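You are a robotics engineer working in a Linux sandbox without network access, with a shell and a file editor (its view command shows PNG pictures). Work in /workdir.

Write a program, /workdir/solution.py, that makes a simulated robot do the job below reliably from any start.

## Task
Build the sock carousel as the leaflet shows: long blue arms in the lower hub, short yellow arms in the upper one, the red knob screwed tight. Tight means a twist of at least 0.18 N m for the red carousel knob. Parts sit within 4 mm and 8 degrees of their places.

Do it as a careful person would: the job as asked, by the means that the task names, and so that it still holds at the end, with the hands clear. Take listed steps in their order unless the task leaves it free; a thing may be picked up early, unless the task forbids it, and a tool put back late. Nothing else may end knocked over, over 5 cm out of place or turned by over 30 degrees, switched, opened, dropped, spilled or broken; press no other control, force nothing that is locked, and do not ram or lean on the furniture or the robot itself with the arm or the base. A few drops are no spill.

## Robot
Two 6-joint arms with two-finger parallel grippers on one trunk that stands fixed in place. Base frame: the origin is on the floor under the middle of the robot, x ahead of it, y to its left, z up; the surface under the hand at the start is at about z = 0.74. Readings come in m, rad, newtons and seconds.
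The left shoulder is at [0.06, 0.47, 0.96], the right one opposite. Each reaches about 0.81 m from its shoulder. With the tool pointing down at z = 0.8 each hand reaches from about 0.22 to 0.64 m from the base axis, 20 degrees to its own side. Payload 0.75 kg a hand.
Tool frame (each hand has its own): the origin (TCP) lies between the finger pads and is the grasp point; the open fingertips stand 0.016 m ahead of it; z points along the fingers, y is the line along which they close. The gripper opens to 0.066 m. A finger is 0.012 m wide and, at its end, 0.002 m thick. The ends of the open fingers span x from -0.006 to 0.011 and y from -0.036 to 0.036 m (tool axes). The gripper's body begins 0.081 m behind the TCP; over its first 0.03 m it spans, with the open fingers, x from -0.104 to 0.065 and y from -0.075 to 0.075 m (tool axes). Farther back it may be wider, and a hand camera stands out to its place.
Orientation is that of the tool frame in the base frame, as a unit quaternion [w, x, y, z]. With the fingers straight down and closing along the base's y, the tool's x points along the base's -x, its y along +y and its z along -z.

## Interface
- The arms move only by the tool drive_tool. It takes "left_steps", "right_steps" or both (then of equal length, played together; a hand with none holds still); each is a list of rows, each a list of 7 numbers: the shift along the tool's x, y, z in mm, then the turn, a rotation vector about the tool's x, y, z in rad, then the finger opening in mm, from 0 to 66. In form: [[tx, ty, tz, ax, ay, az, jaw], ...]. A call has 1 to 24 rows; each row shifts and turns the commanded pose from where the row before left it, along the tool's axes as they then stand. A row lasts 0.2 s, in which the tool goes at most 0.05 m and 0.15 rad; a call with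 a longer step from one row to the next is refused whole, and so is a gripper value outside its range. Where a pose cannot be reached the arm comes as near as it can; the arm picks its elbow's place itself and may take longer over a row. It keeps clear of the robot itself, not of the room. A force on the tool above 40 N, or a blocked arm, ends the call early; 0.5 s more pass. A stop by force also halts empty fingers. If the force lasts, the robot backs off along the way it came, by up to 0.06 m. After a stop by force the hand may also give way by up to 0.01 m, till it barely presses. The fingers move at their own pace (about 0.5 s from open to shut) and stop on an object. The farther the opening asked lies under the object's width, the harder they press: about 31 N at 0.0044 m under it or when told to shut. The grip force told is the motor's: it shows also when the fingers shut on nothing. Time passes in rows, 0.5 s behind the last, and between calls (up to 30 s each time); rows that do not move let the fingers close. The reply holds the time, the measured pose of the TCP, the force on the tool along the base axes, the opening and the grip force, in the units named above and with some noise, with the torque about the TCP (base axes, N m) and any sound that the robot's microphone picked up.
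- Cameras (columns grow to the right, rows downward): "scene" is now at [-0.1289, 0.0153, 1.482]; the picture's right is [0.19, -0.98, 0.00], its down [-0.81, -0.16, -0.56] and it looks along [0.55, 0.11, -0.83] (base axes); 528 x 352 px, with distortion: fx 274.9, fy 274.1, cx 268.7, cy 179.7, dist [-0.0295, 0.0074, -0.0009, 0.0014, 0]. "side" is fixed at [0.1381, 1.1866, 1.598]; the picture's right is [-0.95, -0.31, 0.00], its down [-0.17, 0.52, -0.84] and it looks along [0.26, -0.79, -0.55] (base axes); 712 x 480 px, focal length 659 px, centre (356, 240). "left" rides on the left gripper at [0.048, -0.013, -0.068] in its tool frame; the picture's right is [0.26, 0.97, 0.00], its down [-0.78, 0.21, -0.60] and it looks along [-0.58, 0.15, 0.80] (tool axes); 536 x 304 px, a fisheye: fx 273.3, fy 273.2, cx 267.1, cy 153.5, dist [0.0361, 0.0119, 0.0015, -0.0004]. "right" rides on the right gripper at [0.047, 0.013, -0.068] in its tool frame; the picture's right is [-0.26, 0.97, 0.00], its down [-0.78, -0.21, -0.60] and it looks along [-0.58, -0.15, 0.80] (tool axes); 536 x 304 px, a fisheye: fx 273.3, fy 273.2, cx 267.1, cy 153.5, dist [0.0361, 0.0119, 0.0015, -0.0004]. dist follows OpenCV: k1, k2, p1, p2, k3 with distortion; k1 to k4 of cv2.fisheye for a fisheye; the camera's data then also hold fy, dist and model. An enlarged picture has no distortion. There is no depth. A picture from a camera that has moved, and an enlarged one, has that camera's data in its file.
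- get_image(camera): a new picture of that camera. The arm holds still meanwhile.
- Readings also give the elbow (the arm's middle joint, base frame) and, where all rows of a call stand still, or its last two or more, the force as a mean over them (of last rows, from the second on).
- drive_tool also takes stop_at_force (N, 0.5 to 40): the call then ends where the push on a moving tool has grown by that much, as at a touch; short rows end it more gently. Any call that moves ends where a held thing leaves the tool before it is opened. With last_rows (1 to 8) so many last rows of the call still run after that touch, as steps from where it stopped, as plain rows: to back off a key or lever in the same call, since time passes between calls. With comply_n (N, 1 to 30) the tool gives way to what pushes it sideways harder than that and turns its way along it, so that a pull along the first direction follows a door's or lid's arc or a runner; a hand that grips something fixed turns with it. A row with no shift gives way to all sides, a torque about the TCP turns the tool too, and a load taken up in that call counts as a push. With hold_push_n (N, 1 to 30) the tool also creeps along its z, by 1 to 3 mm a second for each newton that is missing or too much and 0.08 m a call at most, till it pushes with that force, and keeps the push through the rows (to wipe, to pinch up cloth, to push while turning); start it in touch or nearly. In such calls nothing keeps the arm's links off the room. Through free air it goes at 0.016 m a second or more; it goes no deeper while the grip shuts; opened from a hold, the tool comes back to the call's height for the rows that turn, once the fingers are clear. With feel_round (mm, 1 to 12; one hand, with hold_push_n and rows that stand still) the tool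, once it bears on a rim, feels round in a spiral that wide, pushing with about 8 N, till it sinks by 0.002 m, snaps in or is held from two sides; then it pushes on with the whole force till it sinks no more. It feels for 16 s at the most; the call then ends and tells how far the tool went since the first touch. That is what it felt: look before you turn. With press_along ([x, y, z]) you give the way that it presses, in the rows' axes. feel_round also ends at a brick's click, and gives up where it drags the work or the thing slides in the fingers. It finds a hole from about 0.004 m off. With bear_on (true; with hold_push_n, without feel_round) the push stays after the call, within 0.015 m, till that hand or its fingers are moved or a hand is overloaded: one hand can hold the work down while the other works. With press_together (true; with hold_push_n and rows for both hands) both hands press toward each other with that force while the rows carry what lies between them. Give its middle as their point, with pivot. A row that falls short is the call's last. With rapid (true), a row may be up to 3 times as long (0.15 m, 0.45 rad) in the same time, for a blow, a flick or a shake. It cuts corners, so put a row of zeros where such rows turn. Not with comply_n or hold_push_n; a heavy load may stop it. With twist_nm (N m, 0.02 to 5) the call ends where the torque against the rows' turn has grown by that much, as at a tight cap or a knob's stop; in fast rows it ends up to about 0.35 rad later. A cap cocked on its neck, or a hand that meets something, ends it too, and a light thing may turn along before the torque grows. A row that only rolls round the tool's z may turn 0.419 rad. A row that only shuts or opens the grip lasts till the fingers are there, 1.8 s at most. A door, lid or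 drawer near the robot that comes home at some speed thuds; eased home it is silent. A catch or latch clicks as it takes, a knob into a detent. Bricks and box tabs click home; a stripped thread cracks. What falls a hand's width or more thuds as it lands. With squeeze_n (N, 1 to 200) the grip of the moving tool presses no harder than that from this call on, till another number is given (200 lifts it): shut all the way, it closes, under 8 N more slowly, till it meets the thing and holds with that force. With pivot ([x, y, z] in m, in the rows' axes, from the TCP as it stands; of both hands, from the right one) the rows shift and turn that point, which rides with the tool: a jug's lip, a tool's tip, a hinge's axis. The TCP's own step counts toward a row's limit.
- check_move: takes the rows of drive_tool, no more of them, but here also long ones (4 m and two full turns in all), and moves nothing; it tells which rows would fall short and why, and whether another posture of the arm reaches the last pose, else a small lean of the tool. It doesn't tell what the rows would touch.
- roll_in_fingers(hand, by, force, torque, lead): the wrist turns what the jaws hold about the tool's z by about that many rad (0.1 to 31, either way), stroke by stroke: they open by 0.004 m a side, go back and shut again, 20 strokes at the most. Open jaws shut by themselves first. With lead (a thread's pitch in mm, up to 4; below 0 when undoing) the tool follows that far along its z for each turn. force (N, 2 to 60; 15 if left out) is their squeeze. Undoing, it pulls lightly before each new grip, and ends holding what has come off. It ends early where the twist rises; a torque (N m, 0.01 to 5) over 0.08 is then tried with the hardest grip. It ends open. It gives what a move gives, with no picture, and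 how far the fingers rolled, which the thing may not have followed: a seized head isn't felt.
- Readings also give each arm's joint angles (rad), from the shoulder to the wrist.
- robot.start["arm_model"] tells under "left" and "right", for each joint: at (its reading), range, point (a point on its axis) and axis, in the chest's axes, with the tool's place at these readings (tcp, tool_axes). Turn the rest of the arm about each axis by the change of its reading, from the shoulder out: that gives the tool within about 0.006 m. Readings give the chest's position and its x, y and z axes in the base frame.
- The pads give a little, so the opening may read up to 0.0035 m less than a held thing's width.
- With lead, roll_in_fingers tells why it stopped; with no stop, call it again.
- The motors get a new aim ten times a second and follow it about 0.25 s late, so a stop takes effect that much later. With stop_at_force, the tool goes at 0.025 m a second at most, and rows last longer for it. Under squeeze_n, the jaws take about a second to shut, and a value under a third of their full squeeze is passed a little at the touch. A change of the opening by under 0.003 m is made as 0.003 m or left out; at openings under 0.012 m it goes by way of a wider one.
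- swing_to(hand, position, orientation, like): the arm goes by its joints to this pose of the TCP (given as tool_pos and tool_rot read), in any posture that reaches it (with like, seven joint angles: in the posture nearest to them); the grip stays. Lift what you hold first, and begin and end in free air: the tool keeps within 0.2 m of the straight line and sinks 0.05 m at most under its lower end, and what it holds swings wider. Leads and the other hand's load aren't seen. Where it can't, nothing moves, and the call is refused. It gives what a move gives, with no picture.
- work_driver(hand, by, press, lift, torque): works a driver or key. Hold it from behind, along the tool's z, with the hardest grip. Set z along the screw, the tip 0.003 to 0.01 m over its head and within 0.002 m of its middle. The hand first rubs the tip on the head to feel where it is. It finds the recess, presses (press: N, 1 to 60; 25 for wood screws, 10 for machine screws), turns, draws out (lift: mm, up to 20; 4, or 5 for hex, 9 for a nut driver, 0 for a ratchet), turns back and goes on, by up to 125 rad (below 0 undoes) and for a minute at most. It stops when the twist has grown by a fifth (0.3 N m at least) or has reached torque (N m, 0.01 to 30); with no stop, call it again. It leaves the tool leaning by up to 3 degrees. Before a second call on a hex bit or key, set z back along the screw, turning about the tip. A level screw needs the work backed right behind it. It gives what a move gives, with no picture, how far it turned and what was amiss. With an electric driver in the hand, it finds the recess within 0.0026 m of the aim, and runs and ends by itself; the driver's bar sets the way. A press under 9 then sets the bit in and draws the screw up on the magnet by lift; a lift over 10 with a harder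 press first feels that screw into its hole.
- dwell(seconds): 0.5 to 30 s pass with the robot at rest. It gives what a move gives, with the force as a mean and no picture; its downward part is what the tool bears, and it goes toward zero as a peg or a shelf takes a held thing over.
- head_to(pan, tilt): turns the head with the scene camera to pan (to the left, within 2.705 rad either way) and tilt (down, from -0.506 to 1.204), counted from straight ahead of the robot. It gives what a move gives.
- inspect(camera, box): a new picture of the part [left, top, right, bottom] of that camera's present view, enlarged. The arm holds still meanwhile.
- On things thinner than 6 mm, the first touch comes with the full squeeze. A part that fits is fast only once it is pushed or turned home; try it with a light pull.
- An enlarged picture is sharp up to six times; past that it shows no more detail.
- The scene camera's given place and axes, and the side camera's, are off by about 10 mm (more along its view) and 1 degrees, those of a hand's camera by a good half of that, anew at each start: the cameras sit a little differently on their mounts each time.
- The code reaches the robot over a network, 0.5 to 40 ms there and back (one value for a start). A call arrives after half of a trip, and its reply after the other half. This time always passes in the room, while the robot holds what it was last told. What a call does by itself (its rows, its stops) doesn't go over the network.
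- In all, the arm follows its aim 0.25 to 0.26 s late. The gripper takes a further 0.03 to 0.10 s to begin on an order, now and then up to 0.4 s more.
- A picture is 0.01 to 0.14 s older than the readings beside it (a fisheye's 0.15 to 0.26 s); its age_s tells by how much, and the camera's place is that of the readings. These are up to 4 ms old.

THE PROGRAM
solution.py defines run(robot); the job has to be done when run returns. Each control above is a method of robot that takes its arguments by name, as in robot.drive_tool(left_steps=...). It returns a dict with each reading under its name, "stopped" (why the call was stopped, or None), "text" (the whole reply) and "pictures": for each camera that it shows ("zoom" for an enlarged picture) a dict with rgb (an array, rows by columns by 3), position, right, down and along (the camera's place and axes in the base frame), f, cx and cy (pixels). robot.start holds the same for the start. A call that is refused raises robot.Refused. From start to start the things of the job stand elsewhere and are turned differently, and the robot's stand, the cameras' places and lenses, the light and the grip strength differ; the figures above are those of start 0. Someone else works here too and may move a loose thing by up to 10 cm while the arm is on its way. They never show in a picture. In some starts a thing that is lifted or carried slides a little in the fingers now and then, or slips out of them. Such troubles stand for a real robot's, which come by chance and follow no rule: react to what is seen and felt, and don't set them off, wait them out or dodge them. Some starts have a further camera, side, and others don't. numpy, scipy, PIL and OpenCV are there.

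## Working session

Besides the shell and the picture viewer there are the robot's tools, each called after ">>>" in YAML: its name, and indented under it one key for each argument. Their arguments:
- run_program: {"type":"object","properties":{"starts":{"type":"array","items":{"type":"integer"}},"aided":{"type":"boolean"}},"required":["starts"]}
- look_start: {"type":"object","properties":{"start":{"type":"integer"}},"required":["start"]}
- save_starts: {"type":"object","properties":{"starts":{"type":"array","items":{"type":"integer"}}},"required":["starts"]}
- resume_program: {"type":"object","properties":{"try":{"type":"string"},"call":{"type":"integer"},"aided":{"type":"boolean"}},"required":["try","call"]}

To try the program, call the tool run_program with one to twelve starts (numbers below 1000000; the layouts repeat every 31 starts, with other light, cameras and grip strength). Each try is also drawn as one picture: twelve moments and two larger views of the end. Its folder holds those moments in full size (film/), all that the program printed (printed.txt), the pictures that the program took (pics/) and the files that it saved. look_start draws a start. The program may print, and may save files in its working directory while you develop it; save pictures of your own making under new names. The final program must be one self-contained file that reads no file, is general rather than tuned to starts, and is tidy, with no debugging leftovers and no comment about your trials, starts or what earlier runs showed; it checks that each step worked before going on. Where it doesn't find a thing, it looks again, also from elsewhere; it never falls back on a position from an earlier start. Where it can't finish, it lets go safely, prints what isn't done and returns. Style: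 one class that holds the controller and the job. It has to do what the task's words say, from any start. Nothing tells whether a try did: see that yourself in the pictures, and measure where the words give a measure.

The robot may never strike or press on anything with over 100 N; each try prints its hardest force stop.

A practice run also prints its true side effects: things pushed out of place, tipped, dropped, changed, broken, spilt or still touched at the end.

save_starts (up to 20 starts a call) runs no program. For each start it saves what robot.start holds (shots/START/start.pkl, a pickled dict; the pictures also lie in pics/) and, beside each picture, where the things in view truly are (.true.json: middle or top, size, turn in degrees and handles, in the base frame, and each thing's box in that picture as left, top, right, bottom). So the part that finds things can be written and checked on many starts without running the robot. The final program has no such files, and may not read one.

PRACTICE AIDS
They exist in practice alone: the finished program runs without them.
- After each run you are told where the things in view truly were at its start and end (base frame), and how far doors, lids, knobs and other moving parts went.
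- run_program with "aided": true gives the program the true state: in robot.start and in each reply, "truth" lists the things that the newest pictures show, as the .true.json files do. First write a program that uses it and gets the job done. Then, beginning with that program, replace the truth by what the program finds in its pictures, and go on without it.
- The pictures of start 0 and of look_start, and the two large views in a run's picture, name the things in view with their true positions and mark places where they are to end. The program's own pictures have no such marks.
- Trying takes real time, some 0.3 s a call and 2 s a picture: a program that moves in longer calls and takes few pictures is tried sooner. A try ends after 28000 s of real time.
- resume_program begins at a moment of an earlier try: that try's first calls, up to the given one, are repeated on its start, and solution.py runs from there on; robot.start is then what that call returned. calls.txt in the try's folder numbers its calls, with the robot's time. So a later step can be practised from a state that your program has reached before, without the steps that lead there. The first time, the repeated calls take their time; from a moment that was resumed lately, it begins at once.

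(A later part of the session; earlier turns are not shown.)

```bash
cd /workdir && cat src/75_placing.py
```

```text
    # ------------------------------------------------------------------------ fitting a part

    def stack(self):
        """The foot and the round parts that are on its rod, from below."""
        return [self.thing(name) for name in SEATS if any(thing.name == name and thing.fitted for thing in self.things)]

    def restack(self, work):
        """Makes all that is built follow one of its parts."""
        base = work.pose[:3, 3] - (SEATS[work.name] + work.proud) * UP
        for part in self.stack():
            part.pose = placed(part.pose, base + (SEATS[part.name] + part.proud) * UP)
            for k, arm in part.arms.items():
                arm.pose = at(z=arm.proud) @ slot_pose(part.pose, k)

    def built(self, *but):
        return screens_of([thing for thing in self.things if thing.fitted and thing not in but])

    def watch(self, hand, task, side, unlike):
        """Takes the other hand's camera to where it sees a task from a new side, out of the working hand's way."""
        viewer = self.other(hand)
        bearing = heading(viewer.shoulder - task.work.pose[:3, 3]) + 35 * side + self.daring * self.random.normal()
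        self.open(viewer)
        for span in 190, 300:
            q = self.viewpoint(viewer, task.points(), span, bearing, task.rise, extra=self.arm_points(hand, task.way.low),
                               screens=self.screens(hand) + self.built(task.work), unlike=unlike)
            if q is not None:
                return self.travel(viewer, q)
        raise RuntimeError("no place from which to watch")

    def view(self, hand, task):
        shot = self.snap(self.other(hand), task.points())
        shot.doubt, shot.screens = (3, 0.3), shot.screens + self.built(task.work)
        return shot

    def observe(self, hand, task, shots, steady=False):
        """Measures the held part against the work, which may be taken as steady; False if one does not show."""
        part, work = (Record(shape=thing.shape, pose=thing.pose) for thing in (hand.held, task.work))
        poses, doubt = self.pivots(hand)
        register([part, work], [[pose, work.pose] for pose in poses], shots, 14, 0.1 if steady else 0.02)
        upright = task.work is self.foot
        if not steady:
            shifts = block(*[np.arange(-12, 13, 2)] * 3) if len(shots) > 1 else across(shots[0], work, 12)
            work.pose = best_move(work, shots, shifts, (0,) if upright else (0, -4, 4, -9, 9), [part])
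        fit([part, work], [doubt, spread(0.05 if steady else 4, 0.1 if upright else (1, 1, 4))], shots, (12, 8, 5, 3, 2, 2))
        if min(body.match for body in (part, work, *shots)) < 0.52 - self.daring / 100:
            return False
        if part.shape.kind == "arm" and not steady and tenon_shown(part, shots) < -0.5:
            return False
        self.set_pose(hand.held, part.pose)
        task.work.pose = work.pose
        self.restack(task.work)
        return True

    def align(self, hand, task, side):
        """Brings the tip of the held part to just above its goal, as seen from two sides."""
        part, shots = hand.held, []
        for _ in range(4):
            self.watch(hand, task, side, shots)
            side = -side
            if not self.observe(hand, task, shots + [self.view(hand, task)]):
                shots = []
                continue
            turn = np.degrees(norm(gap(part.pose, task.goal())[3:]))
            if shots and turn < 3:
                for height in 6, 4, 3, 2.2, 1.5:
                    miss = self.creep(hand, carry(hand.grip, task.tip), carry(task.goal(), task.tip) + height * UP)
                    if height < 5 and norm(miss[:2]) < 0.6:
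                        break
                return True
            if turn > 1:
                self.glide(hand, at(z=20) @ task.goal() @ inv(hand.grip), 4)
            self.creep(hand, carry(hand.grip, task.tip), carry(task.goal(), task.tip) + 11 * UP)
            shots = [self.view(hand, task)]
        return False

    def depth(self, hand, task):
        """Looks how far the held part has gone into its place."""
        if not self.observe(hand, task, [self.view(hand, task)], True):
            return -np.inf
        return (carry(task.goal(), task.tip) - carry(hand.held.pose, task.tip))[2]

    def sink(self, hand, tip, steps, wiggle=True, aim=None):
        """Lowers the held part by steps, feeling round where it catches; False if it is held up."""
        point = carry(hand.grip, tip)
        aim = carry(hand.pose, point) if aim is None else aim
        for step in steps:
            here = carry(hand.pose, point)
            aim, lag = np.r_[(aim[:2] + here[:2]) / 2, here[2] - step], max(2.2, 0.4 * step)
            self.creep(hand, point, aim)
            circle = np.vstack([np.zeros(3), ring(2.5, 0, 4), carry(rz(45), ring(4, 0, 4)), np.zeros(3)])
            for sideways in np.diff(circle, axis=0) if wiggle else ():
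                if carry(hand.pose, point)[2] - aim[2] < lag:
                    break
                self.shift(hand, sideways, 2)
            if carry(hand.pose, point)[2] - aim[2] >= lag:
                return False
        return True

    def enter(self, hand, task):
        """Takes the held part to the work and so far into its place that it cannot get out sideways."""
        part = hand.held
        self.travel(hand, task.way.q)
        part.task = task
        for side in 1, -1.5, 0.6:
            if self.align(hand, task, side * task.side) and task.start(part.pose[2, 3] - task.goal()[2, 3]):
                return
            self.lift_clear(hand)
            self.measure_grip(hand)
        raise RuntimeError("the %s does not go in" % part.name)

    def lift_clear(self, hand):
        part = hand.held
        self.glide(hand, at(z=max(part.task.goal()[2, 3] + 25 - part.pose[2, 3], 3)) @ hand.pose, 8, False)

    def height_of(self, part, task, shot):
        """How far above its place a picture shows a part, or None; brings the turn of a hub up to date."""
        base, place, arm = task.base, task.place(), part.shape.kind == "arm"
        turns = range(-8, 9, 4) if arm else range(-36, 36, 6) if part.shape.kind == "hub" else (0,)
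        spins = [base.pose @ rz(turn) @ inv(base.pose) for turn in turns]
        pair = seen, below = Record(shape=part.shape, pose=place), Record(shape=base.shape, pose=base.pose)
        shot.doubt, shot.screens = (3, 0.3), shot.screens + self.built(base, part)
        register(pair, [[at(z=z) @ spin @ place, spin @ base.pose if arm else base.pose]
                        for spin in spins for z in (0, 5, 10)], [shot])
        fit(pair, [spread((0.1, 0.1, 3), (1, 1, 3)), spread(0.05, (0.2, 0.2, 3))], [shot], (10, 7, 5, 3, 2))
        if min(seen.match, below.match + 0.15) < 0.5:
            return None
        part.pose = placed(seen.pose, place[:3, 3])
        base.pose = placed(below.pose, base.pose[:3, 3])
        return (seen.pose - place)[2, 3] - (below.pose - base.pose)[2, 3]

    def confirm(self, part):
        """Looks whether a part is in the place it was meant for, and how far it stands proud of it."""
        task = part.task
        base, viewer, place = task.base, self.other(task.hand), task.place()
        points = np.vstack([carry(place, part.shape.key), carry(base.pose, base.shape.key)])
        points = points[points[:, 2] < place[2, 3] + part.shape.height + 1]
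        for hand, rise in (viewer, 28), (task.hand, 35), (viewer, 50):
            self.open(hand)
            shot = self.look(hand, points, 220, heading(hand.shoulder - base.pose[:3, 3]) + self.daring * self.random.normal(),
                             rise, 15, screens=self.screens(self.other(hand)) + self.built(base, part))
            height = shot and self.height_of(part, task, shot)
            if height is not None and -4 < height < task.leeway:
                self.count_fitted(part, height if part.shape.kind in ("arm", "knob") else 0)
                return True
        return False

    def count_fitted(self, part, proud):
        part.fitted, part.proud = True, max(proud, 0)
        if part.shape.kind == "arm":
            part.task.base.arms[part.task.way.slot] = part
        self.restack(part.task.base)

    def leave_in_place(self, hand):
        """Lets go of a part that has been fitted, and looks whether it stays."""
        part = hand.held
        self.let_go(hand)
        if not self.confirm(part):
            self.miss(part, "is not in its place")

    # ------------------------------------------------------------------------ the round parts

    def way_down(self, hand, grip, jaw, seat):
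        """The best posture from which to lower a round part along the rod, and how far above its seat it has to go free."""
        loose = [thing for thing in self.things if not thing.fitted]
        cloud, best = self.obstacles(hand, loose, self.park_posture(self.other(hand))), Record(cost=np.inf)
        for bearing in range(0, 360, 15):
            top, bottom = (placed(rz(bearing), self.foot.pose[:3, 3] + z * UP) @ inv(grip) for z in (ROD_TOP + 25, seat))
            q = self.fine(hand, top)
            if q is None or strain(q) > best.cost:
                continue
            for fall in range(0, max(ROD_TOP - seat - 19, 1), 6):
                low = self.fine(hand, at(z=fall) @ bottom)
                if low is not None and self.clearance(hand, low, cloud, jaw, None, 8) > 4:
                    cost = fall / 2 + strain(q) + strain(low) / 2 + np.abs(low - q).max() / 10
                    if cost < best.cost and self.line(hand, q, at(z=fall) @ bottom, 20):
                        best = Record(cost=cost, q=q, fall=fall, low=low)
                    break
        return best

    def onto_rod(self, part, steps):
        """Fetches a round part and slides it on the rod's end; gives the hand that still holds it."""
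        seat, costs = SEATS[part.name], {}

        def later(hand, grasp):
            if (hand.name, grasp.style) not in costs:
                costs[hand.name, grasp.style] = self.way_down(hand, grasp.grip, min(66, grasp.width + 10), seat).cost
            return costs[hand.name, grasp.style]

        def upright(height):
            return placed(swing_onto(part.pose[:3, 2], UP) @ part.pose, carry(self.foot.pose, height * UP))

        def start(above):
            return self.sink(hand, np.zeros(3), [above + 3, *steps], aim=upright(ROD_TOP)[:3, 3])

        hand = self.fetch(part, later)
        way = self.way_down(hand, hand.grip, min(66, hand.width + 11), seat)
        if way.cost == np.inf:
            raise RuntimeError("the %s is held the wrong way" % part.name)
        self.enter(hand, Record(
            hand=hand, way=way, work=self.foot, base=self.stack()[-1], tip=np.zeros(3), start=start, side=1, rise=10,
            leeway=13 if part.name == "knob" else 5,
            goal=lambda: upright(ROD_TOP), place=lambda: upright(seat),
            points=lambda: carry(self.foot.pose, lathe((25, ROD_TOP - 35), (25, ROD_TOP + 50)))))
        return hand

    def add_round(self, name):
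        """Slides a round part down the rod to its seat."""
        part = self.thing(name)
        if part.fitted:
            return
        hand = self.onto_rod(part, [7, 7] if name == "cover" else [7, 7, 7])
        depth = part.pose[2, 3] - part.task.place()[2, 3] - part.task.way.fall - 5
        if depth > 30:
            self.park(self.other(hand))
        count = max(int(depth / 16), 0) + 1
        if self.sink(hand, np.zeros(3), [depth / count] * count):
            self.sink(hand, np.zeros(3), [5], False)
        self.leave_in_place(hand)

    # ------------------------------------------------------------------------ the knob

    def set_knob(self):
        """Stands the knob on the thread."""
        knob = self.thing("knob")
        if not knob.fitted:
            hand = self.onto_rod(knob, [])
            self.sink(hand, np.zeros(3), [2, 2], False)
            self.relax(hand)
            self.leave_in_place(hand)

    def over_knob(self, knob):
        """Brings the nearer hand, open, round the knob from straight above."""
        hand = self.nearest_first(knob)[0]
        self.park(self.other(hand))
        self.open(hand)
        q = inverse(hand, at(*knob.pose[:3, 3] + KNOB_GRIP * UP) @ ry(180), 1)
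        if q is None:
            raise RuntimeError("the knob is out of reach")
        q[5] = -STROKE / 2
        home = unit((hand.shoulder - knob.pose[:3, 3]) * (1, 1, 0))
        hand.exit = self.shifted(hand, q, [32 * UP + back * home for back in range(0, 61, 10)])[0]
        self.travel(hand, hand.exit)
        self.glance(hand, knob)
        self.glide(hand, placed(forward(hand, q), knob.pose[:3, 3] + KNOB_GRIP * UP))
        return hand

    def grip_knob(self, hand, knob, roll):
        """Shuts the hand on the knob, with the wrist rolled to an angle and its axis in the knob's."""
        self.set_jaw(hand, 44)
        q = inverse(hand, placed(ry(180), hand.pose[:3, 3]), 0)
        self.swing(hand, np.r_[(hand.q if q is None else q)[:5], roll])
        self.refit(hand, knob, 0.5)
        for _ in range(3):
            if norm(self.creep(hand, np.zeros(3), knob.pose[:3, 3] + KNOB_GRIP * UP) * (1, 1, 0.4)) < 0.8:
                break
        self.set_jaw(hand, 0)
        if abs(hand.width - HOLDS["knob"][0]) > 4:
            raise RuntimeError("the knob was missed")

    def roll(self, hand, degrees, push, **stops):
        """Rolls the wrist while pushing down; True if the call was stopped."""
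        count = int(abs(degrees) / 20) + 1
        rows = [[0, 0, 0, 0, 0, float(np.radians(degrees) / count), 0]] * count
        self.note(self.robot.drive_tool(**{hand.name + "_steps": rows}, hold_push_n=push, **stops))
        return bool(self.reply["stopped"])

    def leave_knob(self, hand, knob):
        """Takes the hand off the knob and looks whether the knob is down on the cover."""
        self.open(hand)
        self.swing(hand, hand.q)
        self.swing(hand, np.r_[hand.exit[:5], hand.q[5]])
        if not self.confirm(knob):
            knob.fitted = False
            self.miss(knob, "is not on the rod")
        if knob.proud > 1.5:
            raise RuntimeError("the knob is not down on the cover")

    def run_knob_down(self):
        """Turns the knob till it resists; after a setback it first backs it off, in case it was cocked."""
        self.set_knob()
        knob = self.thing("knob")
        hand = self.over_knob(knob)
        if self.daring and knob.proud > 5:
            self.grip_knob(hand, knob, STROKE / 2)
            self.roll(hand, -STROKE, 3)
        for _ in range(10):
            self.grip_knob(hand, knob, -STROKE / 2)
            if self.roll(hand, STROKE, 4, twist_nm=TWIST / 2):
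                break
            knob.pose = at(z=-PITCH * STROKE / 360) @ knob.pose
        self.leave_knob(hand, knob)

    def tighten_knob(self):
        """Turns the knob by small steps up to its twist, pushing so hard that the foot does not turn along."""
        knob = self.thing("knob")
        hand = self.over_knob(knob)
        for push in 16, 23, 30:
            self.grip_knob(hand, knob, -STROKE / 2)
            twists = [0, 0]
            while len(twists) < 22 and np.mean(twists[-2:]) < TWIST and not self.roll(hand, 4, push):
                twists.append(abs(self.reply[hand.name + "_wrist_torque"][2]))
            if np.mean(twists[-2:]) >= TWIST:
                return self.leave_knob(hand, knob)
        raise RuntimeError("the knob does not get tight")

    # ------------------------------------------------------------------------ the foot

    def choose_site(self):
        """The best place to which the foot can slide: one hand has to reach its top from straight above."""
        here = self.foot.pose[:3, 3]
        sites = np.vstack([here, block(self.front[0] + np.arange(60, 200, 7), np.arange(-240, 241, 8), (here[2],))])
        ways = np.linspace(here, sites, 12)[..., :2]

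        def room(*things):
            return cKDTree(np.vstack([carry(thing.pose, thing.shape.points)[:, :2] for thing in things])).query(ways)[0]

        near, far = np.sort([norm((sites - hand.shoulder)[:, :2], axis=1) for hand in self.hands], axis=0)
        boards, moved = room(*self.boards), norm(sites - here, axis=1)
        costs = (5 * np.maximum(near - 520, 0) + np.maximum(far - 600, 0) / 3 + moved / 20 + 15 * (moved > 0)
                 + 2 * np.maximum(self.front[0] + 80 - sites[:, 0], 0) + 1000 * (boards.min(0) < min(84, boards[0, 0] - 1)))
        for part in self.loose(self.left) + self.loose(self.right):
            apart = room(part)
            costs += 8 * (apart.min(0) < 90) + 8 * (apart[-1] < 160)
        return sites[np.argmin(costs)]

    def off_way(self, points):
        """How far points lie to the side of the foot's way to its site."""
        way = np.linspace(self.foot.pose[:3, 3], self.site, 20)
        return cKDTree(way[:, :2]).query(points[:, :2])[0]

    def shaded(self, part):
        """Whether a part could not be taken once the arms hang round the rod."""
        apart = norm((carry(part.pose, part.shape.points) - self.site)[:, :2], axis=1).min()
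        if not 160 < apart < 230:
            return apart < 230
        self.things.append(Record(name="canopy", shape=SHAPES["canopy"], pose=at(*self.site)))
        plan = self.plan_take(part)
        self.things.pop()
        return plan is None

    def make_room(self):
        """Moves the parts away that lie in the foot's way, or are needed late and would then be under the arms."""
        if self.site is None:
            self.site = self.choose_site()
        parts = sorted(self.loose(self.left) + self.loose(self.right), key=self.urgency)
        early = [next(part for part in parts if part.name == name) for name in ("post", "blue hub", "blue arm")]
        for part in parts:
            if self.off_way(carry(part.pose, part.shape.points)).min() < 86 or part not in early and self.shaded(part):
                if self.plan_take(part):
                    self.examine_or_miss(part)
                    self.put_down(self.pick_up(part, self.plan_take(part)))

    def slide_foot(self):
        """Slides the foot to its site, by its rod."""
        foot = self.foot
        self.find_foot()
        shift = (self.site - foot.pose[:3, 3]) * (1, 1, 0)
        if norm(shift) < 9:
            return
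        clouds = {hand: self.obstacles(hand, [foot], self.park_posture(self.other(hand))) for hand in self.hands}

        def later(hand, grasp):
            way = [self.fine(hand, at(*shift * share) @ foot.pose @ grasp.tool) for share in (1, 0.5)]
            if not 30 < grasp.style[1] < 85 or any(q is None or self.clearance(hand, q, clouds[hand], 30) < 8 for q in way):
                return np.inf
            return abs(way[0][3]) / 10 + abs(grasp.style[1] - 65) / 5 + grasp.middle[2] / 15

        plans = filter(None, (self.choose_grasp(hand, foot, later) for hand in self.hands))
        plan = min(plans, key=lambda plan: plan.cost, default=None)
        if plan is None:
            raise RuntimeError("the foot cannot be taken")
        self.take(foot, plan, 20)
        hand = plan.hand
        goal = at(*shift) @ hand.pose
        self.glide(hand, at(z=4) @ goal, 6, False)
        self.shift(hand, (goal[:3, 3] - hand.pose[:3, 3]) * (1, 1, 0))
        self.relax(hand)
        foot.pose = at(*foot.pose[:2, 3], TABLE)
        self.let_go(hand, 20)
        self.park(hand)
        self.find_foot()
        if norm((self.site - foot.pose[:3, 3])[:2]) > 14 + self.daring:
            raise RuntimeError("the foot did not get to its site")

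    def find_foot(self, least=0):
        """Looks with the scene camera whether the foot stands more than a least distance off its place."""
        foot = self.foot
        shot = self.overview(carry(foot.pose, foot.shape.key), 25)
        shot.screens = shot.screens + self.built(foot)
        seen = Record(shape=foot.shape, pose=at(*foot.pose[:2, 3], TABLE))
        if self.locate(seen, shot, 25, doubt=((8, 8, 1), 0.1)) < 0.45:
            loose = [thing for thing in self.things if not thing.fitted]
            known, self.things = self.things, loose
            seen = self.search("foot", [self.overview(TABLE_VIEW)], self.area(0))
            self.things = known
        if seen.match > 0.4 and norm((seen.pose - foot.pose)[:3, 3]) > least:
            foot.pose = seen.pose
            self.restack(foot)
```

```bash
cd /workdir && cat src/80_arms.py; cat exp.py dry.py t16.py brief.sh
```

```text
    # ------------------------------------------------------------------------ the arms

    def ways_in(self, hand, grip, hub, headings):
        """For each heading at which an arm with this grip can be put into a hub: the cost and the postures."""
        core = np.vstack([carry(part.pose, part.shape.points) for part in self.stack()])
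        ways, room = [], None
        for bearing in headings:
            tool = slot_pose(placed(rz(bearing), hub.pose[:3, 3]), 0) @ inv(grip)
            q, low = self.fine(hand, at(z=TENON + 25) @ tool), self.fine(hand, tool)
            if q is not None and low is not None and np.abs(q - low).max() < 25:
                room = room or room_round(hand_bodies(18), carry(inv(tool), core), 12)
                if room < (1.5 if hand.held else 5):
                    return []
                cramped = inverse(hand, at(z=TENON + 70) @ tool) is None
                ways.append(Record(cost=strain(q) + strain(low) / 2 + 90 / room + 40 * cramped, heading=bearing, q=q, low=low))
        return ways

    def way_in(self, hand, grip, hub, turning):
        """The best way to a free slot, if need be after turning the hub."""
        slots = {k: heading(slot_pose(hub.pose, k)[:3, 0]) for k in range(5) if k not in hub.arms}
        others = [bearing for bearing in range(0, 360, 20) if min(abs(wrap(bearing - slot)) for slot in slots.values()) > 6]
        ways = self.ways_in(hand, grip, hub, [*slots.values(), *(others if turning and hub.arms else ())])
        for way in ways:
            way.slot = min(slots, key=lambda k: abs(wrap(way.heading - slots[k])))
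            way.turn = wrap(way.heading - slots[way.slot])
            way.turn *= abs(way.turn) > 3
            way.cost += (25 + abs(way.turn) / 15) * bool(way.turn)
        return min(ways, key=lambda way: way.cost, default=Record(cost=np.inf, turn=0))

    def stroke(self, hand, hub, turn):
        """The best path for a fingertip that turns a hub by one of its arms, or None."""
        axis, best = hub.pose[:3, 3], None
        home, way = heading(axis - hand.shoulder), np.sign(turn)
        other = self.other(hand)
        cloud = self.obstacles(hand, hub.arms.values(), other.q if other.held else self.park_posture(other))
        own = np.vstack([carry(arm.pose, arm.shape.points) for arm in hub.arms.values()])
        for arm, lean, roll in itertools.product(hub.arms.values(), (0, 20, 35, 50), (0, 180)):
            radius, first = arm.shape.end - 5, heading(arm.pose[:3, 0])
            tool = rz(home) @ ry(180 - lean) @ rz(roll) @ at(-2.5, 0, -16)
            facing = np.radians(first + turn - home)
            girth = 3.7 + 6.5 * abs(np.sin(facing)) + 3 * abs(np.cos(facing))
            bearings = np.linspace(first - 20 * way, first + turn - np.degrees(girth / radius) * way, int(abs(turn) / 5) + 6)
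            poses = [at(*carry(at(*axis) @ rz(bearing), (radius, 0, 23))) @ tool for bearing in bearings]
            path = [self.fine(hand, pose) for pose in (at(z=35) @ poses[0], *poses, at(z=35) @ poses[-1])]
            if all(q is not None for q in path) and np.abs(np.diff(path, axis=0)).max() < 25:
                cost = np.mean([strain(q) for q in path]) + lean / 3 + roll / 60
                if ((best is None or cost < best.cost) and self.clearance(hand, path[1], own, 0, None, 8) > 5
                        and all(self.clearance(hand, q, cloud, 0, None, 15) > 10 for q in path)):
                    best = Record(cost=cost, hand=hand, path=path)
        return best

    def turn_hub(self, hub, turn):
        """Turns a hub by about so many degrees, or by a part of that if no more can be reached."""
        for turn in turn, turn / 2, turn - 360 * np.sign(turn), turn / 4:
            strokes = [self.stroke(hand, hub, turn) for hand in self.hands if not hand.held]
            if any(strokes):
                break
        else:
            raise RuntimeError("the hub cannot be turned")
        stroke = min(filter(None, strokes), key=lambda stroke: stroke.cost)
        hand = stroke.hand
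        self.park(self.other(hand))
        self.set_jaw(hand, 0)
        self.travel(hand, stroke.path[0])
        self.glide(hand, forward(hand, stroke.path[1]))
        self.follow(hand, stroke.path[2:-1], False)
        self.follow(hand, stroke.path[-3:-2], False)
        self.glide(hand, at(z=35) @ hand.pose)
        hub.pose = hub.pose @ rz(turn)
        self.restack(hub)
        self.find_turn(hand, hub)

    def find_turn(self, hand, hub):
        """Measures how a hub is turned, by its arms."""
        self.open(hand)
        arms, points = list(hub.arms.values()), carry(hub.pose, ring(hub.arms[min(hub.arms)].shape.end, 28, 8))
        shots = [self.look(hand, points, 270, heading(hand.shoulder - hub.pose[:3, 3]), 55, 20), self.overview(points, 20)]
        shots, first, best = [shot for shot in shots if shot], hub.pose, (-np.inf, hub.pose)
        for shot in shots:
            shot.doubt = (3, 0.2)
        for turn in range(-180, 180, 2):
            hub.pose = first @ rz(turn)
            self.restack(hub)
            score = sum(sum(slide(thing, [shot], grid(6, 3), 4) for thing in (hub, *arms)).max() for shot in shots)
            best = max(best, (score - abs(turn) / 1000, hub.pose), key=lambda option: option[0])
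        hub.pose = best[1]
        self.restack(hub)
        fit([hub, *arms], [spread(2, (1, 1, 3))] * (len(arms) + 1), shots, (16, 12, 8, 5, 3, 2))
        turns = [heading((inv(slot_pose(hub.pose, k)) @ arm.pose)[:3, 0]) for k, arm in hub.arms.items()]
        hub.pose = placed(hub.pose @ rz(np.mean(turns)), first[:3, 3])
        self.restack(hub)

    def buried(self, part):
        """Whether another loose part lies over a part."""
        own = carry(part.pose, part.shape.points)
        tree = cKDTree(own[:, :2])
        for other in self.things:
            if other is not part and not other.fitted:
                points = carry(other.pose, other.shape.points)
                apart, nearest = tree.query(points[:, :2])
                if (apart < 4).any() and np.mean((points[:, 2] - own[nearest, 2])[apart < 4]) > 0:
                    return True
        return False

    def urgency(self, part):
        """Sorts loose parts: those on top of others and near the rod come first, then the upright ones."""
        apart = norm((carry(part.pose, part.shape.middle) - self.site)[:2])
        return (1000 * self.buried(part) - 300 * (apart < 220) + 100 * (part.pose[2, 2] < 0.7) + min(apart, 400)
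                + 20 * self.daring * self.random.random())

    def add_arm(self, name, count):
        """Puts one more arm into a hub, unless it has so many, and sees that all are down in their slots."""
        hub, costs = self.thing(name), {}

        def later(hand, grasp):
            key = hand.name, grasp.style, hub.pose.tobytes()
            if key not in costs:
                upright = abs(grasp.across[1]) > 0.9 and grasp.grip[2, 2] < 0
                costs[key] = self.way_in(hand, grasp.grip, hub, True).cost + 0.3 * grasp.middle[0] if upright else np.inf
            return costs[key]

        def turn_for(plan):
            for _ in range(3):
                turn = self.way_in(plan.last, plan.final.grip, hub, True).turn
                if turn:
                    self.turn_hub(hub, turn)

        if len(hub.arms) < count:
            arms = [thing for thing in self.things if thing.name == hub.name.replace("hub", "arm") and not thing.fitted]
            arms.sort(key=self.urgency)
            self.insert(self.fetch(next(filter(self.plan_take, arms), arms[0]), later, turn_for), hub)
        for arm in hub.arms.values():
            for _ in range(2):
                if arm.proud > 2.6:
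                    self.press_home(arm)
            if arm.proud > 3.5 + self.daring / 5:
                raise RuntimeError("a %s does not go down" % arm.name)

    def insert(self, hand, hub):
        """Puts the arm in a hand into a free slot."""
        arm = hand.held
        way = self.way_in(hand, hand.grip, hub, False)
        for _ in range(2):
            if way.cost == np.inf:
                self.turn_hub(hub, self.way_in(hand, hand.grip, hub, True).turn or 36)
                way = self.way_in(hand, hand.grip, hub, False)
        if way.cost == np.inf:
            raise RuntimeError("no free slot is within reach")

        def start(above):
            self.sink(hand, task.tip, [above + 2, 4], False, carry(task.goal(), task.tip))
            depth = self.depth(hand, task)
            for enough in TENON - 2, 12:
                if 3 < depth < enough:
                    count = int((TENON + 2 - depth) / 5) + 1
                    self.sink(hand, task.tip, [(TENON + 2 - depth) / count] * count, enough < 15)
                    depth = self.depth(hand, task)
            return depth > 10

        home = heading(self.other(hand).shoulder - hub.pose[:3, 3])
        task = Record(
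            hand=hand, way=way, work=hub, base=hub, tip=-TENON * UP, start=start, rise=25, leeway=14,
            side=np.sign(wrap(way.heading - home, 180)) or 1,
            goal=lambda: slot_pose(hub.pose, way.slot) @ at(0.6, 0, TENON), place=lambda: slot_pose(hub.pose, way.slot),
            points=lambda: np.vstack([carry(hub.pose, hub.shape.key[::4]),
                                      carry(arm.pose, np.vstack([block((-6, 6), (-4, 4), (-20, -10, 10)), (70, 0, 5)]))]))
        self.enter(hand, task)
        self.relax(hand)
        self.leave_in_place(hand)

    def press_home(self, arm):
        """Presses an arm that stands proud into its slot, with the shut fingers' lowest edge over its tenon."""
        spot, options = carry(arm.pose, (5, 0, 9.5)), []
        for hand in self.hands:
            cloud = self.obstacles(hand, [arm], self.park_posture(self.other(hand)))
            for turn, lean, (roll, edge) in itertools.product(range(-75, 76, 25), (25, 40, 55), ((0, 9), (180, -4))):
                tool = at(*spot) @ rz(heading(-arm.pose[:3, 0]) + turn) @ ry(180 - lean) @ rz(roll) @ at(-edge, 0, -16)
                low, high = self.fine(hand, tool), self.fine(hand, at(z=30) @ tool)
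                if low is not None and high is not None and all(self.clearance(hand, q, cloud, 0) > 2 for q in (low, high)):
                    cost = strain(low) + abs(turn) / 5 + lean / 4 + 15 * (hand is not arm.task.hand)
                    options.append((cost + self.daring * self.random.random(), hand, high, np.array([edge, 0, 16.0])))
        if not options:
            raise RuntimeError("the %s cannot be pressed" % arm.name)
        _, hand, high, tip = min(options, key=lambda option: option[0])
        self.set_jaw(hand, 0)
        self.travel(hand, high)
        for height in 12, 6, 3:
            self.creep(hand, tip, spot + height * UP)
        self.creep(hand, tip, spot - (arm.proud + 4) * UP, 2)
        self.glide(hand, forward(hand, high))
        if not self.confirm(arm):
            arm.proud = 0

    def line_up(self):
        """Turns the yellow arms over the blue ones."""
        lower, upper = self.thing("blue hub"), self.thing("yellow hub")
        for _ in range(5):
            self.park(self.right)
            for hub in lower, upper:
                self.find_turn(self.left, hub)
            turn = wrap(heading(lower.pose[:3, 0]) - heading(upper.pose[:3, 0]), 72)
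            if abs(turn) < 2.5:
                return
            self.turn_hub(upper, turn)
"dev: logging subclass"
from dev import *
import tru
from t10 import report
import builtins,resource
core.print=lambda *a: log('PRINT',*a,[f.name for f in traceback.extract_tb(sys.exc_info()[2]) if f.filename.endswith('core.py')][1:] if sys.exc_info()[0] else '')
core.ATTEMPTS=4
D=[1,1,1,57.3,57.3,57.3]
class Dev(CarouselBuilder):
    n=0
    def snap(self,*a,**k):
        s=super().snap(*a,**k); Dev.n+=1; s.n=Dev.n; return s
    def overview(self,*a,**k):
        s=super().overview(*a,**k); Dev.n+=1; s.n=Dev.n; return s
    def save(self,things,shots,tag):
        for s in shots: cv2.imwrite(f'{s.n:03d}_{tag}.jpg'.replace(' ',''),draw(things,s))
    def locate(self,thing,shots,*a,**k):
        p=thing.pose; m=super().locate(thing,shots,*a,**k); shots=[shots]; log(' locate',shots[0].n,thing.shape.kind,'%.2f %d'%(m,thing.score),thing.pose[:3,3],gap(p,thing.pose)*D); self.save([thing],shots,thing.shape.kind); return m
    def swing(self,hand,q):
        try: super().swing(hand,q)
        except self.robot.Refused:
            o=self.other(hand); log(' refused',hand.name,hand.q.round(),'->',q.round(),forward(hand,q)[:3,3].round(),'room %.0f'%self.room(hand,q,self.arm_points(o)),'other',o.q.round()); raise
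    def creep(self,hand,point,target,*a):
        e=target-carry(hand.pose,point); a0=forward(hand,hand.aim)[:3,3]; m=super().creep(hand,point,target,*a); log('  creep',e.round(1),'cmd',(forward(hand,hand.aim)[:3,3]-a0).round(1),'->',m.round(1),'F',self.reply[hand.name+'_contact_force']); return m
    def sink(self,hand,tip,steps,*a,**k):
        z=hand.pose[2,3]; c=self.robot.n; r=super().sink(hand,tip,steps,*a,**k); log(' sink',r,'%.1f of %.1f'%(z-hand.pose[2,3],sum(steps)),'extra calls',self.robot.n-c-len(steps)); return r
    def glide(self,hand,goal,*a,**k):
        r=super().glide(hand,goal,*a,**k); log('  glide',hand.name,goal[:3,3].round(),'miss',(goal[:3,3]-hand.pose[:3,3]).round(1),np.degrees(gap(hand.pose,goal)[3:]).round(1),'q',hand.q.round(0),'F',self.reply[hand.name+'_contact_force'],'w %.1f'%hand.width); return r
    def set_jaw(self,hand,*a):
        p=hand.pose; super().set_jaw(hand,*a)
        if a[0]==0 or len(a)>1: log('  jaw',hand.name,a,'%.1f'%hand.width,self.reply[hand.name+'_grasp_force'],(hand.pose[:3,3]-p[:3,3]).round(1))
    def spy_fit(self,f,*a,**k):
        old=core.fit; seen=[]
        def g(things,d,shots,*b): r=old(things,d,shots,*b); seen.append((things,shots)); return r
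        core.fit=g
        try: return f(*a,**k),seen[-1]
        finally: core.fit=old
    def observe(self,hand,task,shots,steady=False):
        p,w=hand.held.pose,task.work.pose; c=[s.pose for s in shots]
        r,((part,work),_)=self.spy_fit(super().observe,hand,task,shots,steady); self.save([part,work],shots,'obs')
        log(' observe',[s.n for s in shots],r,'%.2f %.2f'%(part.match,work.match),np.array([s.match for s in shots]),'part',(gap(p,part.pose)*D).round(1),'work',(work.pose[:3,3]-w[:3,3]).round(1),np.degrees(gap(w,work.pose)[3:]).round(1),'cam',*[(s.pose-a)[:3,3].round(1) for s,a in zip(shots,c)],'sep %.0f'%angle(shots[0].pose[:3,3]-w[:3,3]-(238*UP if task.work is self.foot else 0),shots[-1].pose[:3,3]-w[:3,3]-(238*UP if task.work is self.foot else 0)),'tip',(carry(inv(task.goal()),carry(part.pose,task.tip))-task.tip).round(1)); return r
    def height_of(self,part,task,shot):
        c=shot.pose; r,(pair,_)=self.spy_fit(super().height_of,part,task,shot); self.save(pair,[shot],'conf'); log(' height',shot.n,part.name,r and round(r,1),np.array([t.match for t in pair]),'cam',(shot.pose-c)[:3,3].round(1)); return r
    def confirm(self,part):
        r=super().confirm(part); log('confirm',part.name,r); return r
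    def refit(self,hand,thing,tilt):
        p=thing.pose; old=self.snap; keep=[]
        def sn(*a,**k): keep.append(old(*a,**k)); return keep[-1]
        self.snap=sn
        try: super().refit(hand,thing,tilt)
        finally: del self.snap
        self.save([thing],keep,'grip'); log(' grip',keep[0].n,(gap(p,thing.pose)*D).round(1))
    def roll(self,hand,*a,**k):
        r=super().roll(hand,*a,**k); R=self.reply; n=hand.name; log(' roll',a,'q6 %.1f'%hand.q[5],hand.pose[:3,3].round(1),'F',R[n+'_contact_force'],'T',R[n+'_wrist_torque'],'w %.1f'%hand.width); return r
    def press_home(self,arm): p=arm.proud; super().press_home(arm); log('PRESS %.1f -> %.1f'%(p,arm.proud))
    def put_down(self,hand): t=hand.held; super().put_down(hand); log('PUT',t.name,t.pose[:3,3].round(),'tilt %.0f'%angle(t.pose[:3,2],UP))
    def choose_site(self): s=super().choose_site(); log('site',self.foot.pose[:3,3].round(),s.round(),[int(norm((s-h.shoulder)[:2])) for h in self.hands]); return s
    def plan_fetch(self,thing,later):
        t=time.process_time(); p=super().plan_fetch(thing,later); log('plan',thing.name,thing.pose[:3,3].round(),p and (p.hand.name,p.last.name,p.grasp.style[:4],p.final.style[:4],'room %.1f cost %.0f'%(p.room,p.cost),p.q.round()),'%.1fs'%(time.process_time()-t)); return p
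    def enter(self,hand,task):
        log('enter',hand.name,hand.held.name,' '.join('%s=%s'%(k,np.round(v)) for k,v in vars(task.way).items())); return super().enter(hand,task)
    def meeting(self,g,*a):
        t=time.process_time(); q=super().meeting(g,*a); log('meeting',q.round(),forward(g,q)[:3,3].round(),'%.1fs'%(time.process_time()-t)); return q
    def survey(self,hand):
        t=time.process_time(); shots=super().survey(hand); self.save(self.things+self.boards,shots,'survey'); pickle.dump([pack(s)|dict(screens=s.screens) for s in shots],open(f'survey_{hand.name}.pkl','wb')); log('survey',[s.size for s in shots],[int(s.f) for s in shots],'%.0fs'%(time.process_time()-t)); return shots
    def first_look(self):
        s=super().first_look(); pickle.dump(pack(s)|dict(screens=s.screens),open('scene.pkl','wb')); log('rough',self.front,report(self,start_no())); return s
    def calibrate_all(self,shot):
        e=self.eye; super().calibrate_all(shot); log('eye',gap(e,self.eye)*D,self.front); log('cal',[(h.offset,gap(h.nominal,h.mount)[:3]) for h in self.hands],np.array([s.miss for s in self.sightings]))
    def prepare(self):
        super().prepare(); log('fine',report(self,start_no(),False),np.array([x.match for x in self.boards]))
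    def search(self,name,shots,region):
        t=super().search(name,shots,region)
        if region.sum()<2000 or self.lost:
            self.save([t],shots,'exam'); log(' examine',shots[0].n,name,'%.2f'%t.match,t.pose[:3,3].round(1),'hd %.0f tilt %.0f'%(heading(t.pose[:3,0]),angle(t.pose[:3,2],UP)))
        return t
    def turn_hub(self,hub,turn):
        p=hub.pose; log('turn',turn); super().turn_hub(hub,turn); log(' turned %.1f'%heading((inv(p)@hub.pose)[:3,0]))
    def find_turn(self,hand,hub):
        old=core.fit; t=time.process_time()
        def f(things,d,shots,*a):
            r=old(things,d,shots,*a); self.save(things,shots,'turn'); log(' find_turn',shots[0].n,np.array([x.match for x in things]),np.array([heading(x.pose[:3,0])%72 for x in things]).round(1)); return r
        core.fit=f
        try: super().find_turn(hand,hub)
        finally: core.fit=old
    def checkpoint(self,tag):
        r=self.robot; rep=self.reply; tr=self.troubles; tasks=[(t,t.task) for t in self.things+self.lost]; self.robot=self.reply=self.troubles=None
        for t,_ in tasks: t.task=None
        pickle.dump((self,Dev.n),open(f'cp_{tag}.pkl','wb')); self.robot=r; self.reply=rep; self.troubles=tr
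        for t,k in tasks: t.task=k
        log('CHECKPOINT',tag,'call',r.n,'t',rep['time'],'real %.0f cpu %.0f mem %d'%(time.time()-r.t0,time.process_time(),resource.getrusage(0).ru_maxrss//1024))
def start_no(): return int(os.getcwd().split('start')[-1].split('_')[0])
def resume(robot,run,tag):
    b,Dev.n=pickle.load(open(f'/workdir/runs/{run}/cp_{tag}.pkl','rb')); r=Spy(robot); now=robot.start; r.start=pickle.load(open(f'/workdir/runs/{run}/start.pkl','rb')); pickle.dump(r.start,open('start.pkl','wb')); b.robot=r; b.troubles=(RuntimeError,r.Refused); b.note(now)
    for t in b.things+b.boards+b.lost: t.shape=SHAPES[t.name]
    return b
def go(robot,run=None,tag=None,last=99):
    try:
        if run: b=resume(robot,run,tag)
        else: b=Dev(Spy(robot)); pickle.dump(robot.start,open('start.pkl','wb'))
        for k,step in enumerate(b.steps()):
            if run and k<=tag: continue
            if k>last: break
            log('STEP',k,step[0]); b.persist(*step[1:]); b.checkpoint(k)
        if last==99: b.stand_clear()
        log('DONE')
        return b
    except Exception: log('FAILED',traceback.format_exc())
"kinematic dry run of the whole job from a surveyed state"
from t16 import *
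import exp,dev,resource
out=[]
def say(*a): out.append(' '.join(str(x) for x in a)); V and print(*a,flush=True)
V=os.environ.get('V')
core.print=lambda *a: say('PRINT',*a,[f.name for f in traceback.extract_tb(sys.exc_info()[2]) if f.filename.endswith('core.py')][1:] if sys.exc_info()[0] else '')
class Refused(Exception): pass
class Dry(CarouselBuilder):
    swings=0
    def put(self,hand,q): hand.read=q-hand.offset; hand.aim=q; self.update(hand)
    def swing(self,hand,q): self.put(hand,q); self.swings+=1
    def follow(self,hand,path,free=True): self.put(hand,path[-1])
    def shift(self,hand,v,pitch=4):
        o=postures(hand,at(*v)@hand.pose)
        if not o: raise RuntimeError('shift out of reach')
        self.put(hand,min(o,key=lambda q:np.abs(q-hand.q).max()))
    def creep(self,hand,point,target,pitch=4): self.shift(hand,target-carry(hand.pose,point)); return np.zeros(3)
    def set_jaw(self,hand,o,squeeze=200): hand.jaw=o; hand.width=o or getattr(self,'w',0); self.w=0
    def take(self,thing,plan,*a):
        g=plan.grasp; V and say('  take',thing.name,plan.hand.name,g.style[:4],'extra',g.cost,'room %.1f cost %.0f'%(plan.room,plan.cost),plan.q.round())
        if g.cost>5: say('awk',thing.name,g.style[:4],g.cost)
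        self.gw=g.width-1; super().take(thing,plan,*a)
    def approach(self,hand,tool,via): r=super().approach(hand,tool,via); self.w=self.gw; return r
    def relax(self,hand): pass
    def rest(self): pass
    def glance(self,*a): pass
    def measure_grip(self,*a): pass
    def find_foot(self,*a): pass
    def snap(self,hand,*a): return Record(pose=hand.pose@hand.mount,screens=[])
    def overview(self,*a): return Record(pose=self.eye,screens=[])
    def search(self,name,shots,region): return Record(match=1,pose=self.ex.pose)
    def examine(self,t): self.ex=t; return super().examine(t)
    def observe(self,*a): return True
    def height_of(self,part,task,shot): part.pose=task.place(); return 5 if part.shape.kind=='arm' and not part.fitted and len(task.base.arms) in (1,4) else 0
    def find_turn(self,hand,hub): self.set_jaw(hand,66)
    def turn_hub(self,hub,turn): say('turn%s%.0f'%(hub.name[0],turn)); super().turn_hub(hub,turn)
    def hand_over(self,g,t,later):
        say('HO',g.held.name); look=self.look; self.look=lambda *a,**k: look(*a,**k) and None
        try: super().hand_over(g,t,later)
        finally: del self.look
    def put_down(self,hand): t=hand.held; super().put_down(hand); t.pose=at(z=3)@t.pose; say('PUT',t.name,t.pose[:3,3].round())
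    def refit(self,*a): pass
    def grip_knob(self,h,*a): self.gw=self.w=28; sj=self.set_jaw; self.set_jaw=lambda h,o: (setattr(self,'w',28),sj(h,o)); super().grip_knob(h,*a); del self.set_jaw
    def roll(self,h,*a,**k): self.reply={h.name+'_wrist_torque':[0,0,1]}; return bool(k)
    def choose_site(self): s=super().choose_site(); say('site',self.foot.pose[:2,3].round(),s[:2].round(),'edge %.0f'%(s[0]-self.front[0]),[int(norm((s-h.shoulder)[:2])) for h in self.hands]); return s
    def checkpoint(self,f):
        for t in self.things: t.task=None
        pickle.dump((self,0),open(f,'wb'))
def dry(run,tag):
    b=load(run,tag); b.__class__=Dry; b.robot=Record(Refused=Refused); b.sag=0; b.troubles=(RuntimeError,); b.site=getattr(b,'site',None); [setattr(t,'proud',0) for t in b.things]; out.clear(); t0=time.process_time(); T=[]
    try:
        for k,step in enumerate(b.steps()):
            if k<=(0 if tag=='new' else int(tag)): continue
            t=time.process_time(); V and say('STEP',k); b.persist(*step[1:]); T.append(round(time.process_time()-t))
    except Exception as e: say('FAILED at',k,e if isinstance(e,RuntimeError) else traceback.format_exc()); b.checkpoint(f'runs/{run}/cp_dry.pkl')
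    print(run,'%.0fs %dMB'%(time.process_time()-t0,resource.getrusage(0).ru_maxrss//1024),T,'swings',b.swings,'' if V else '; '.join(out),flush=True)
if __name__=='__main__':
    for r in sys.argv[1:]: r,_,tag=r.partition(':'); dry(r,tag or 'new')
from exp import *
core.print=print
def load(run,k):
    b,_=pickle.load(open(f'runs/{run}/cp_{k}.pkl','rb'))
    for t in b.things+b.boards+b.lost: t.shape=SHAPES[t.name]
    return b
if __name__=='__main__':
    b=load('022_start2',16)
    print(b.foot.pose[:3,3],b.front)
    c=b.thing('cover'); print(c.pose[:3,3],angle(c.pose[:3,2],UP))
    for h in b.hands:
        for st in sorted({g.style for g in grasps(c.shape)}):
            gs=[g for g in grasps(c.shape) if g.style==st]
            w=b.way_down(h,inv(gs[0].tool),66,199)
            cloud=b.obstacles(h,[c],b.park_posture(b.other(h)))
            ok=[g for g in gs if inverse(h,c.pose@g.tool,6) is not None]
            print(h.name,st,'%.0f'%w.cost,len(ok),sum(b.reach_for(h,c,g,cloud) is not None for g in ok))
#!/bin/sh
for d in "$@"; do echo == $d $(grep CHECKPOINT $d/log.txt | tail -1); grep -E "^(PRINT|FAILED|DONE|STOP|TEXT|confirm.*False|STEP)|^[A-Za-z]*Error" $d/log.txt | awk '/^STEP/{s=$2;next}{print s": "$0}' | cut -c1-${W:-170} | head -${N:-12}; done
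```

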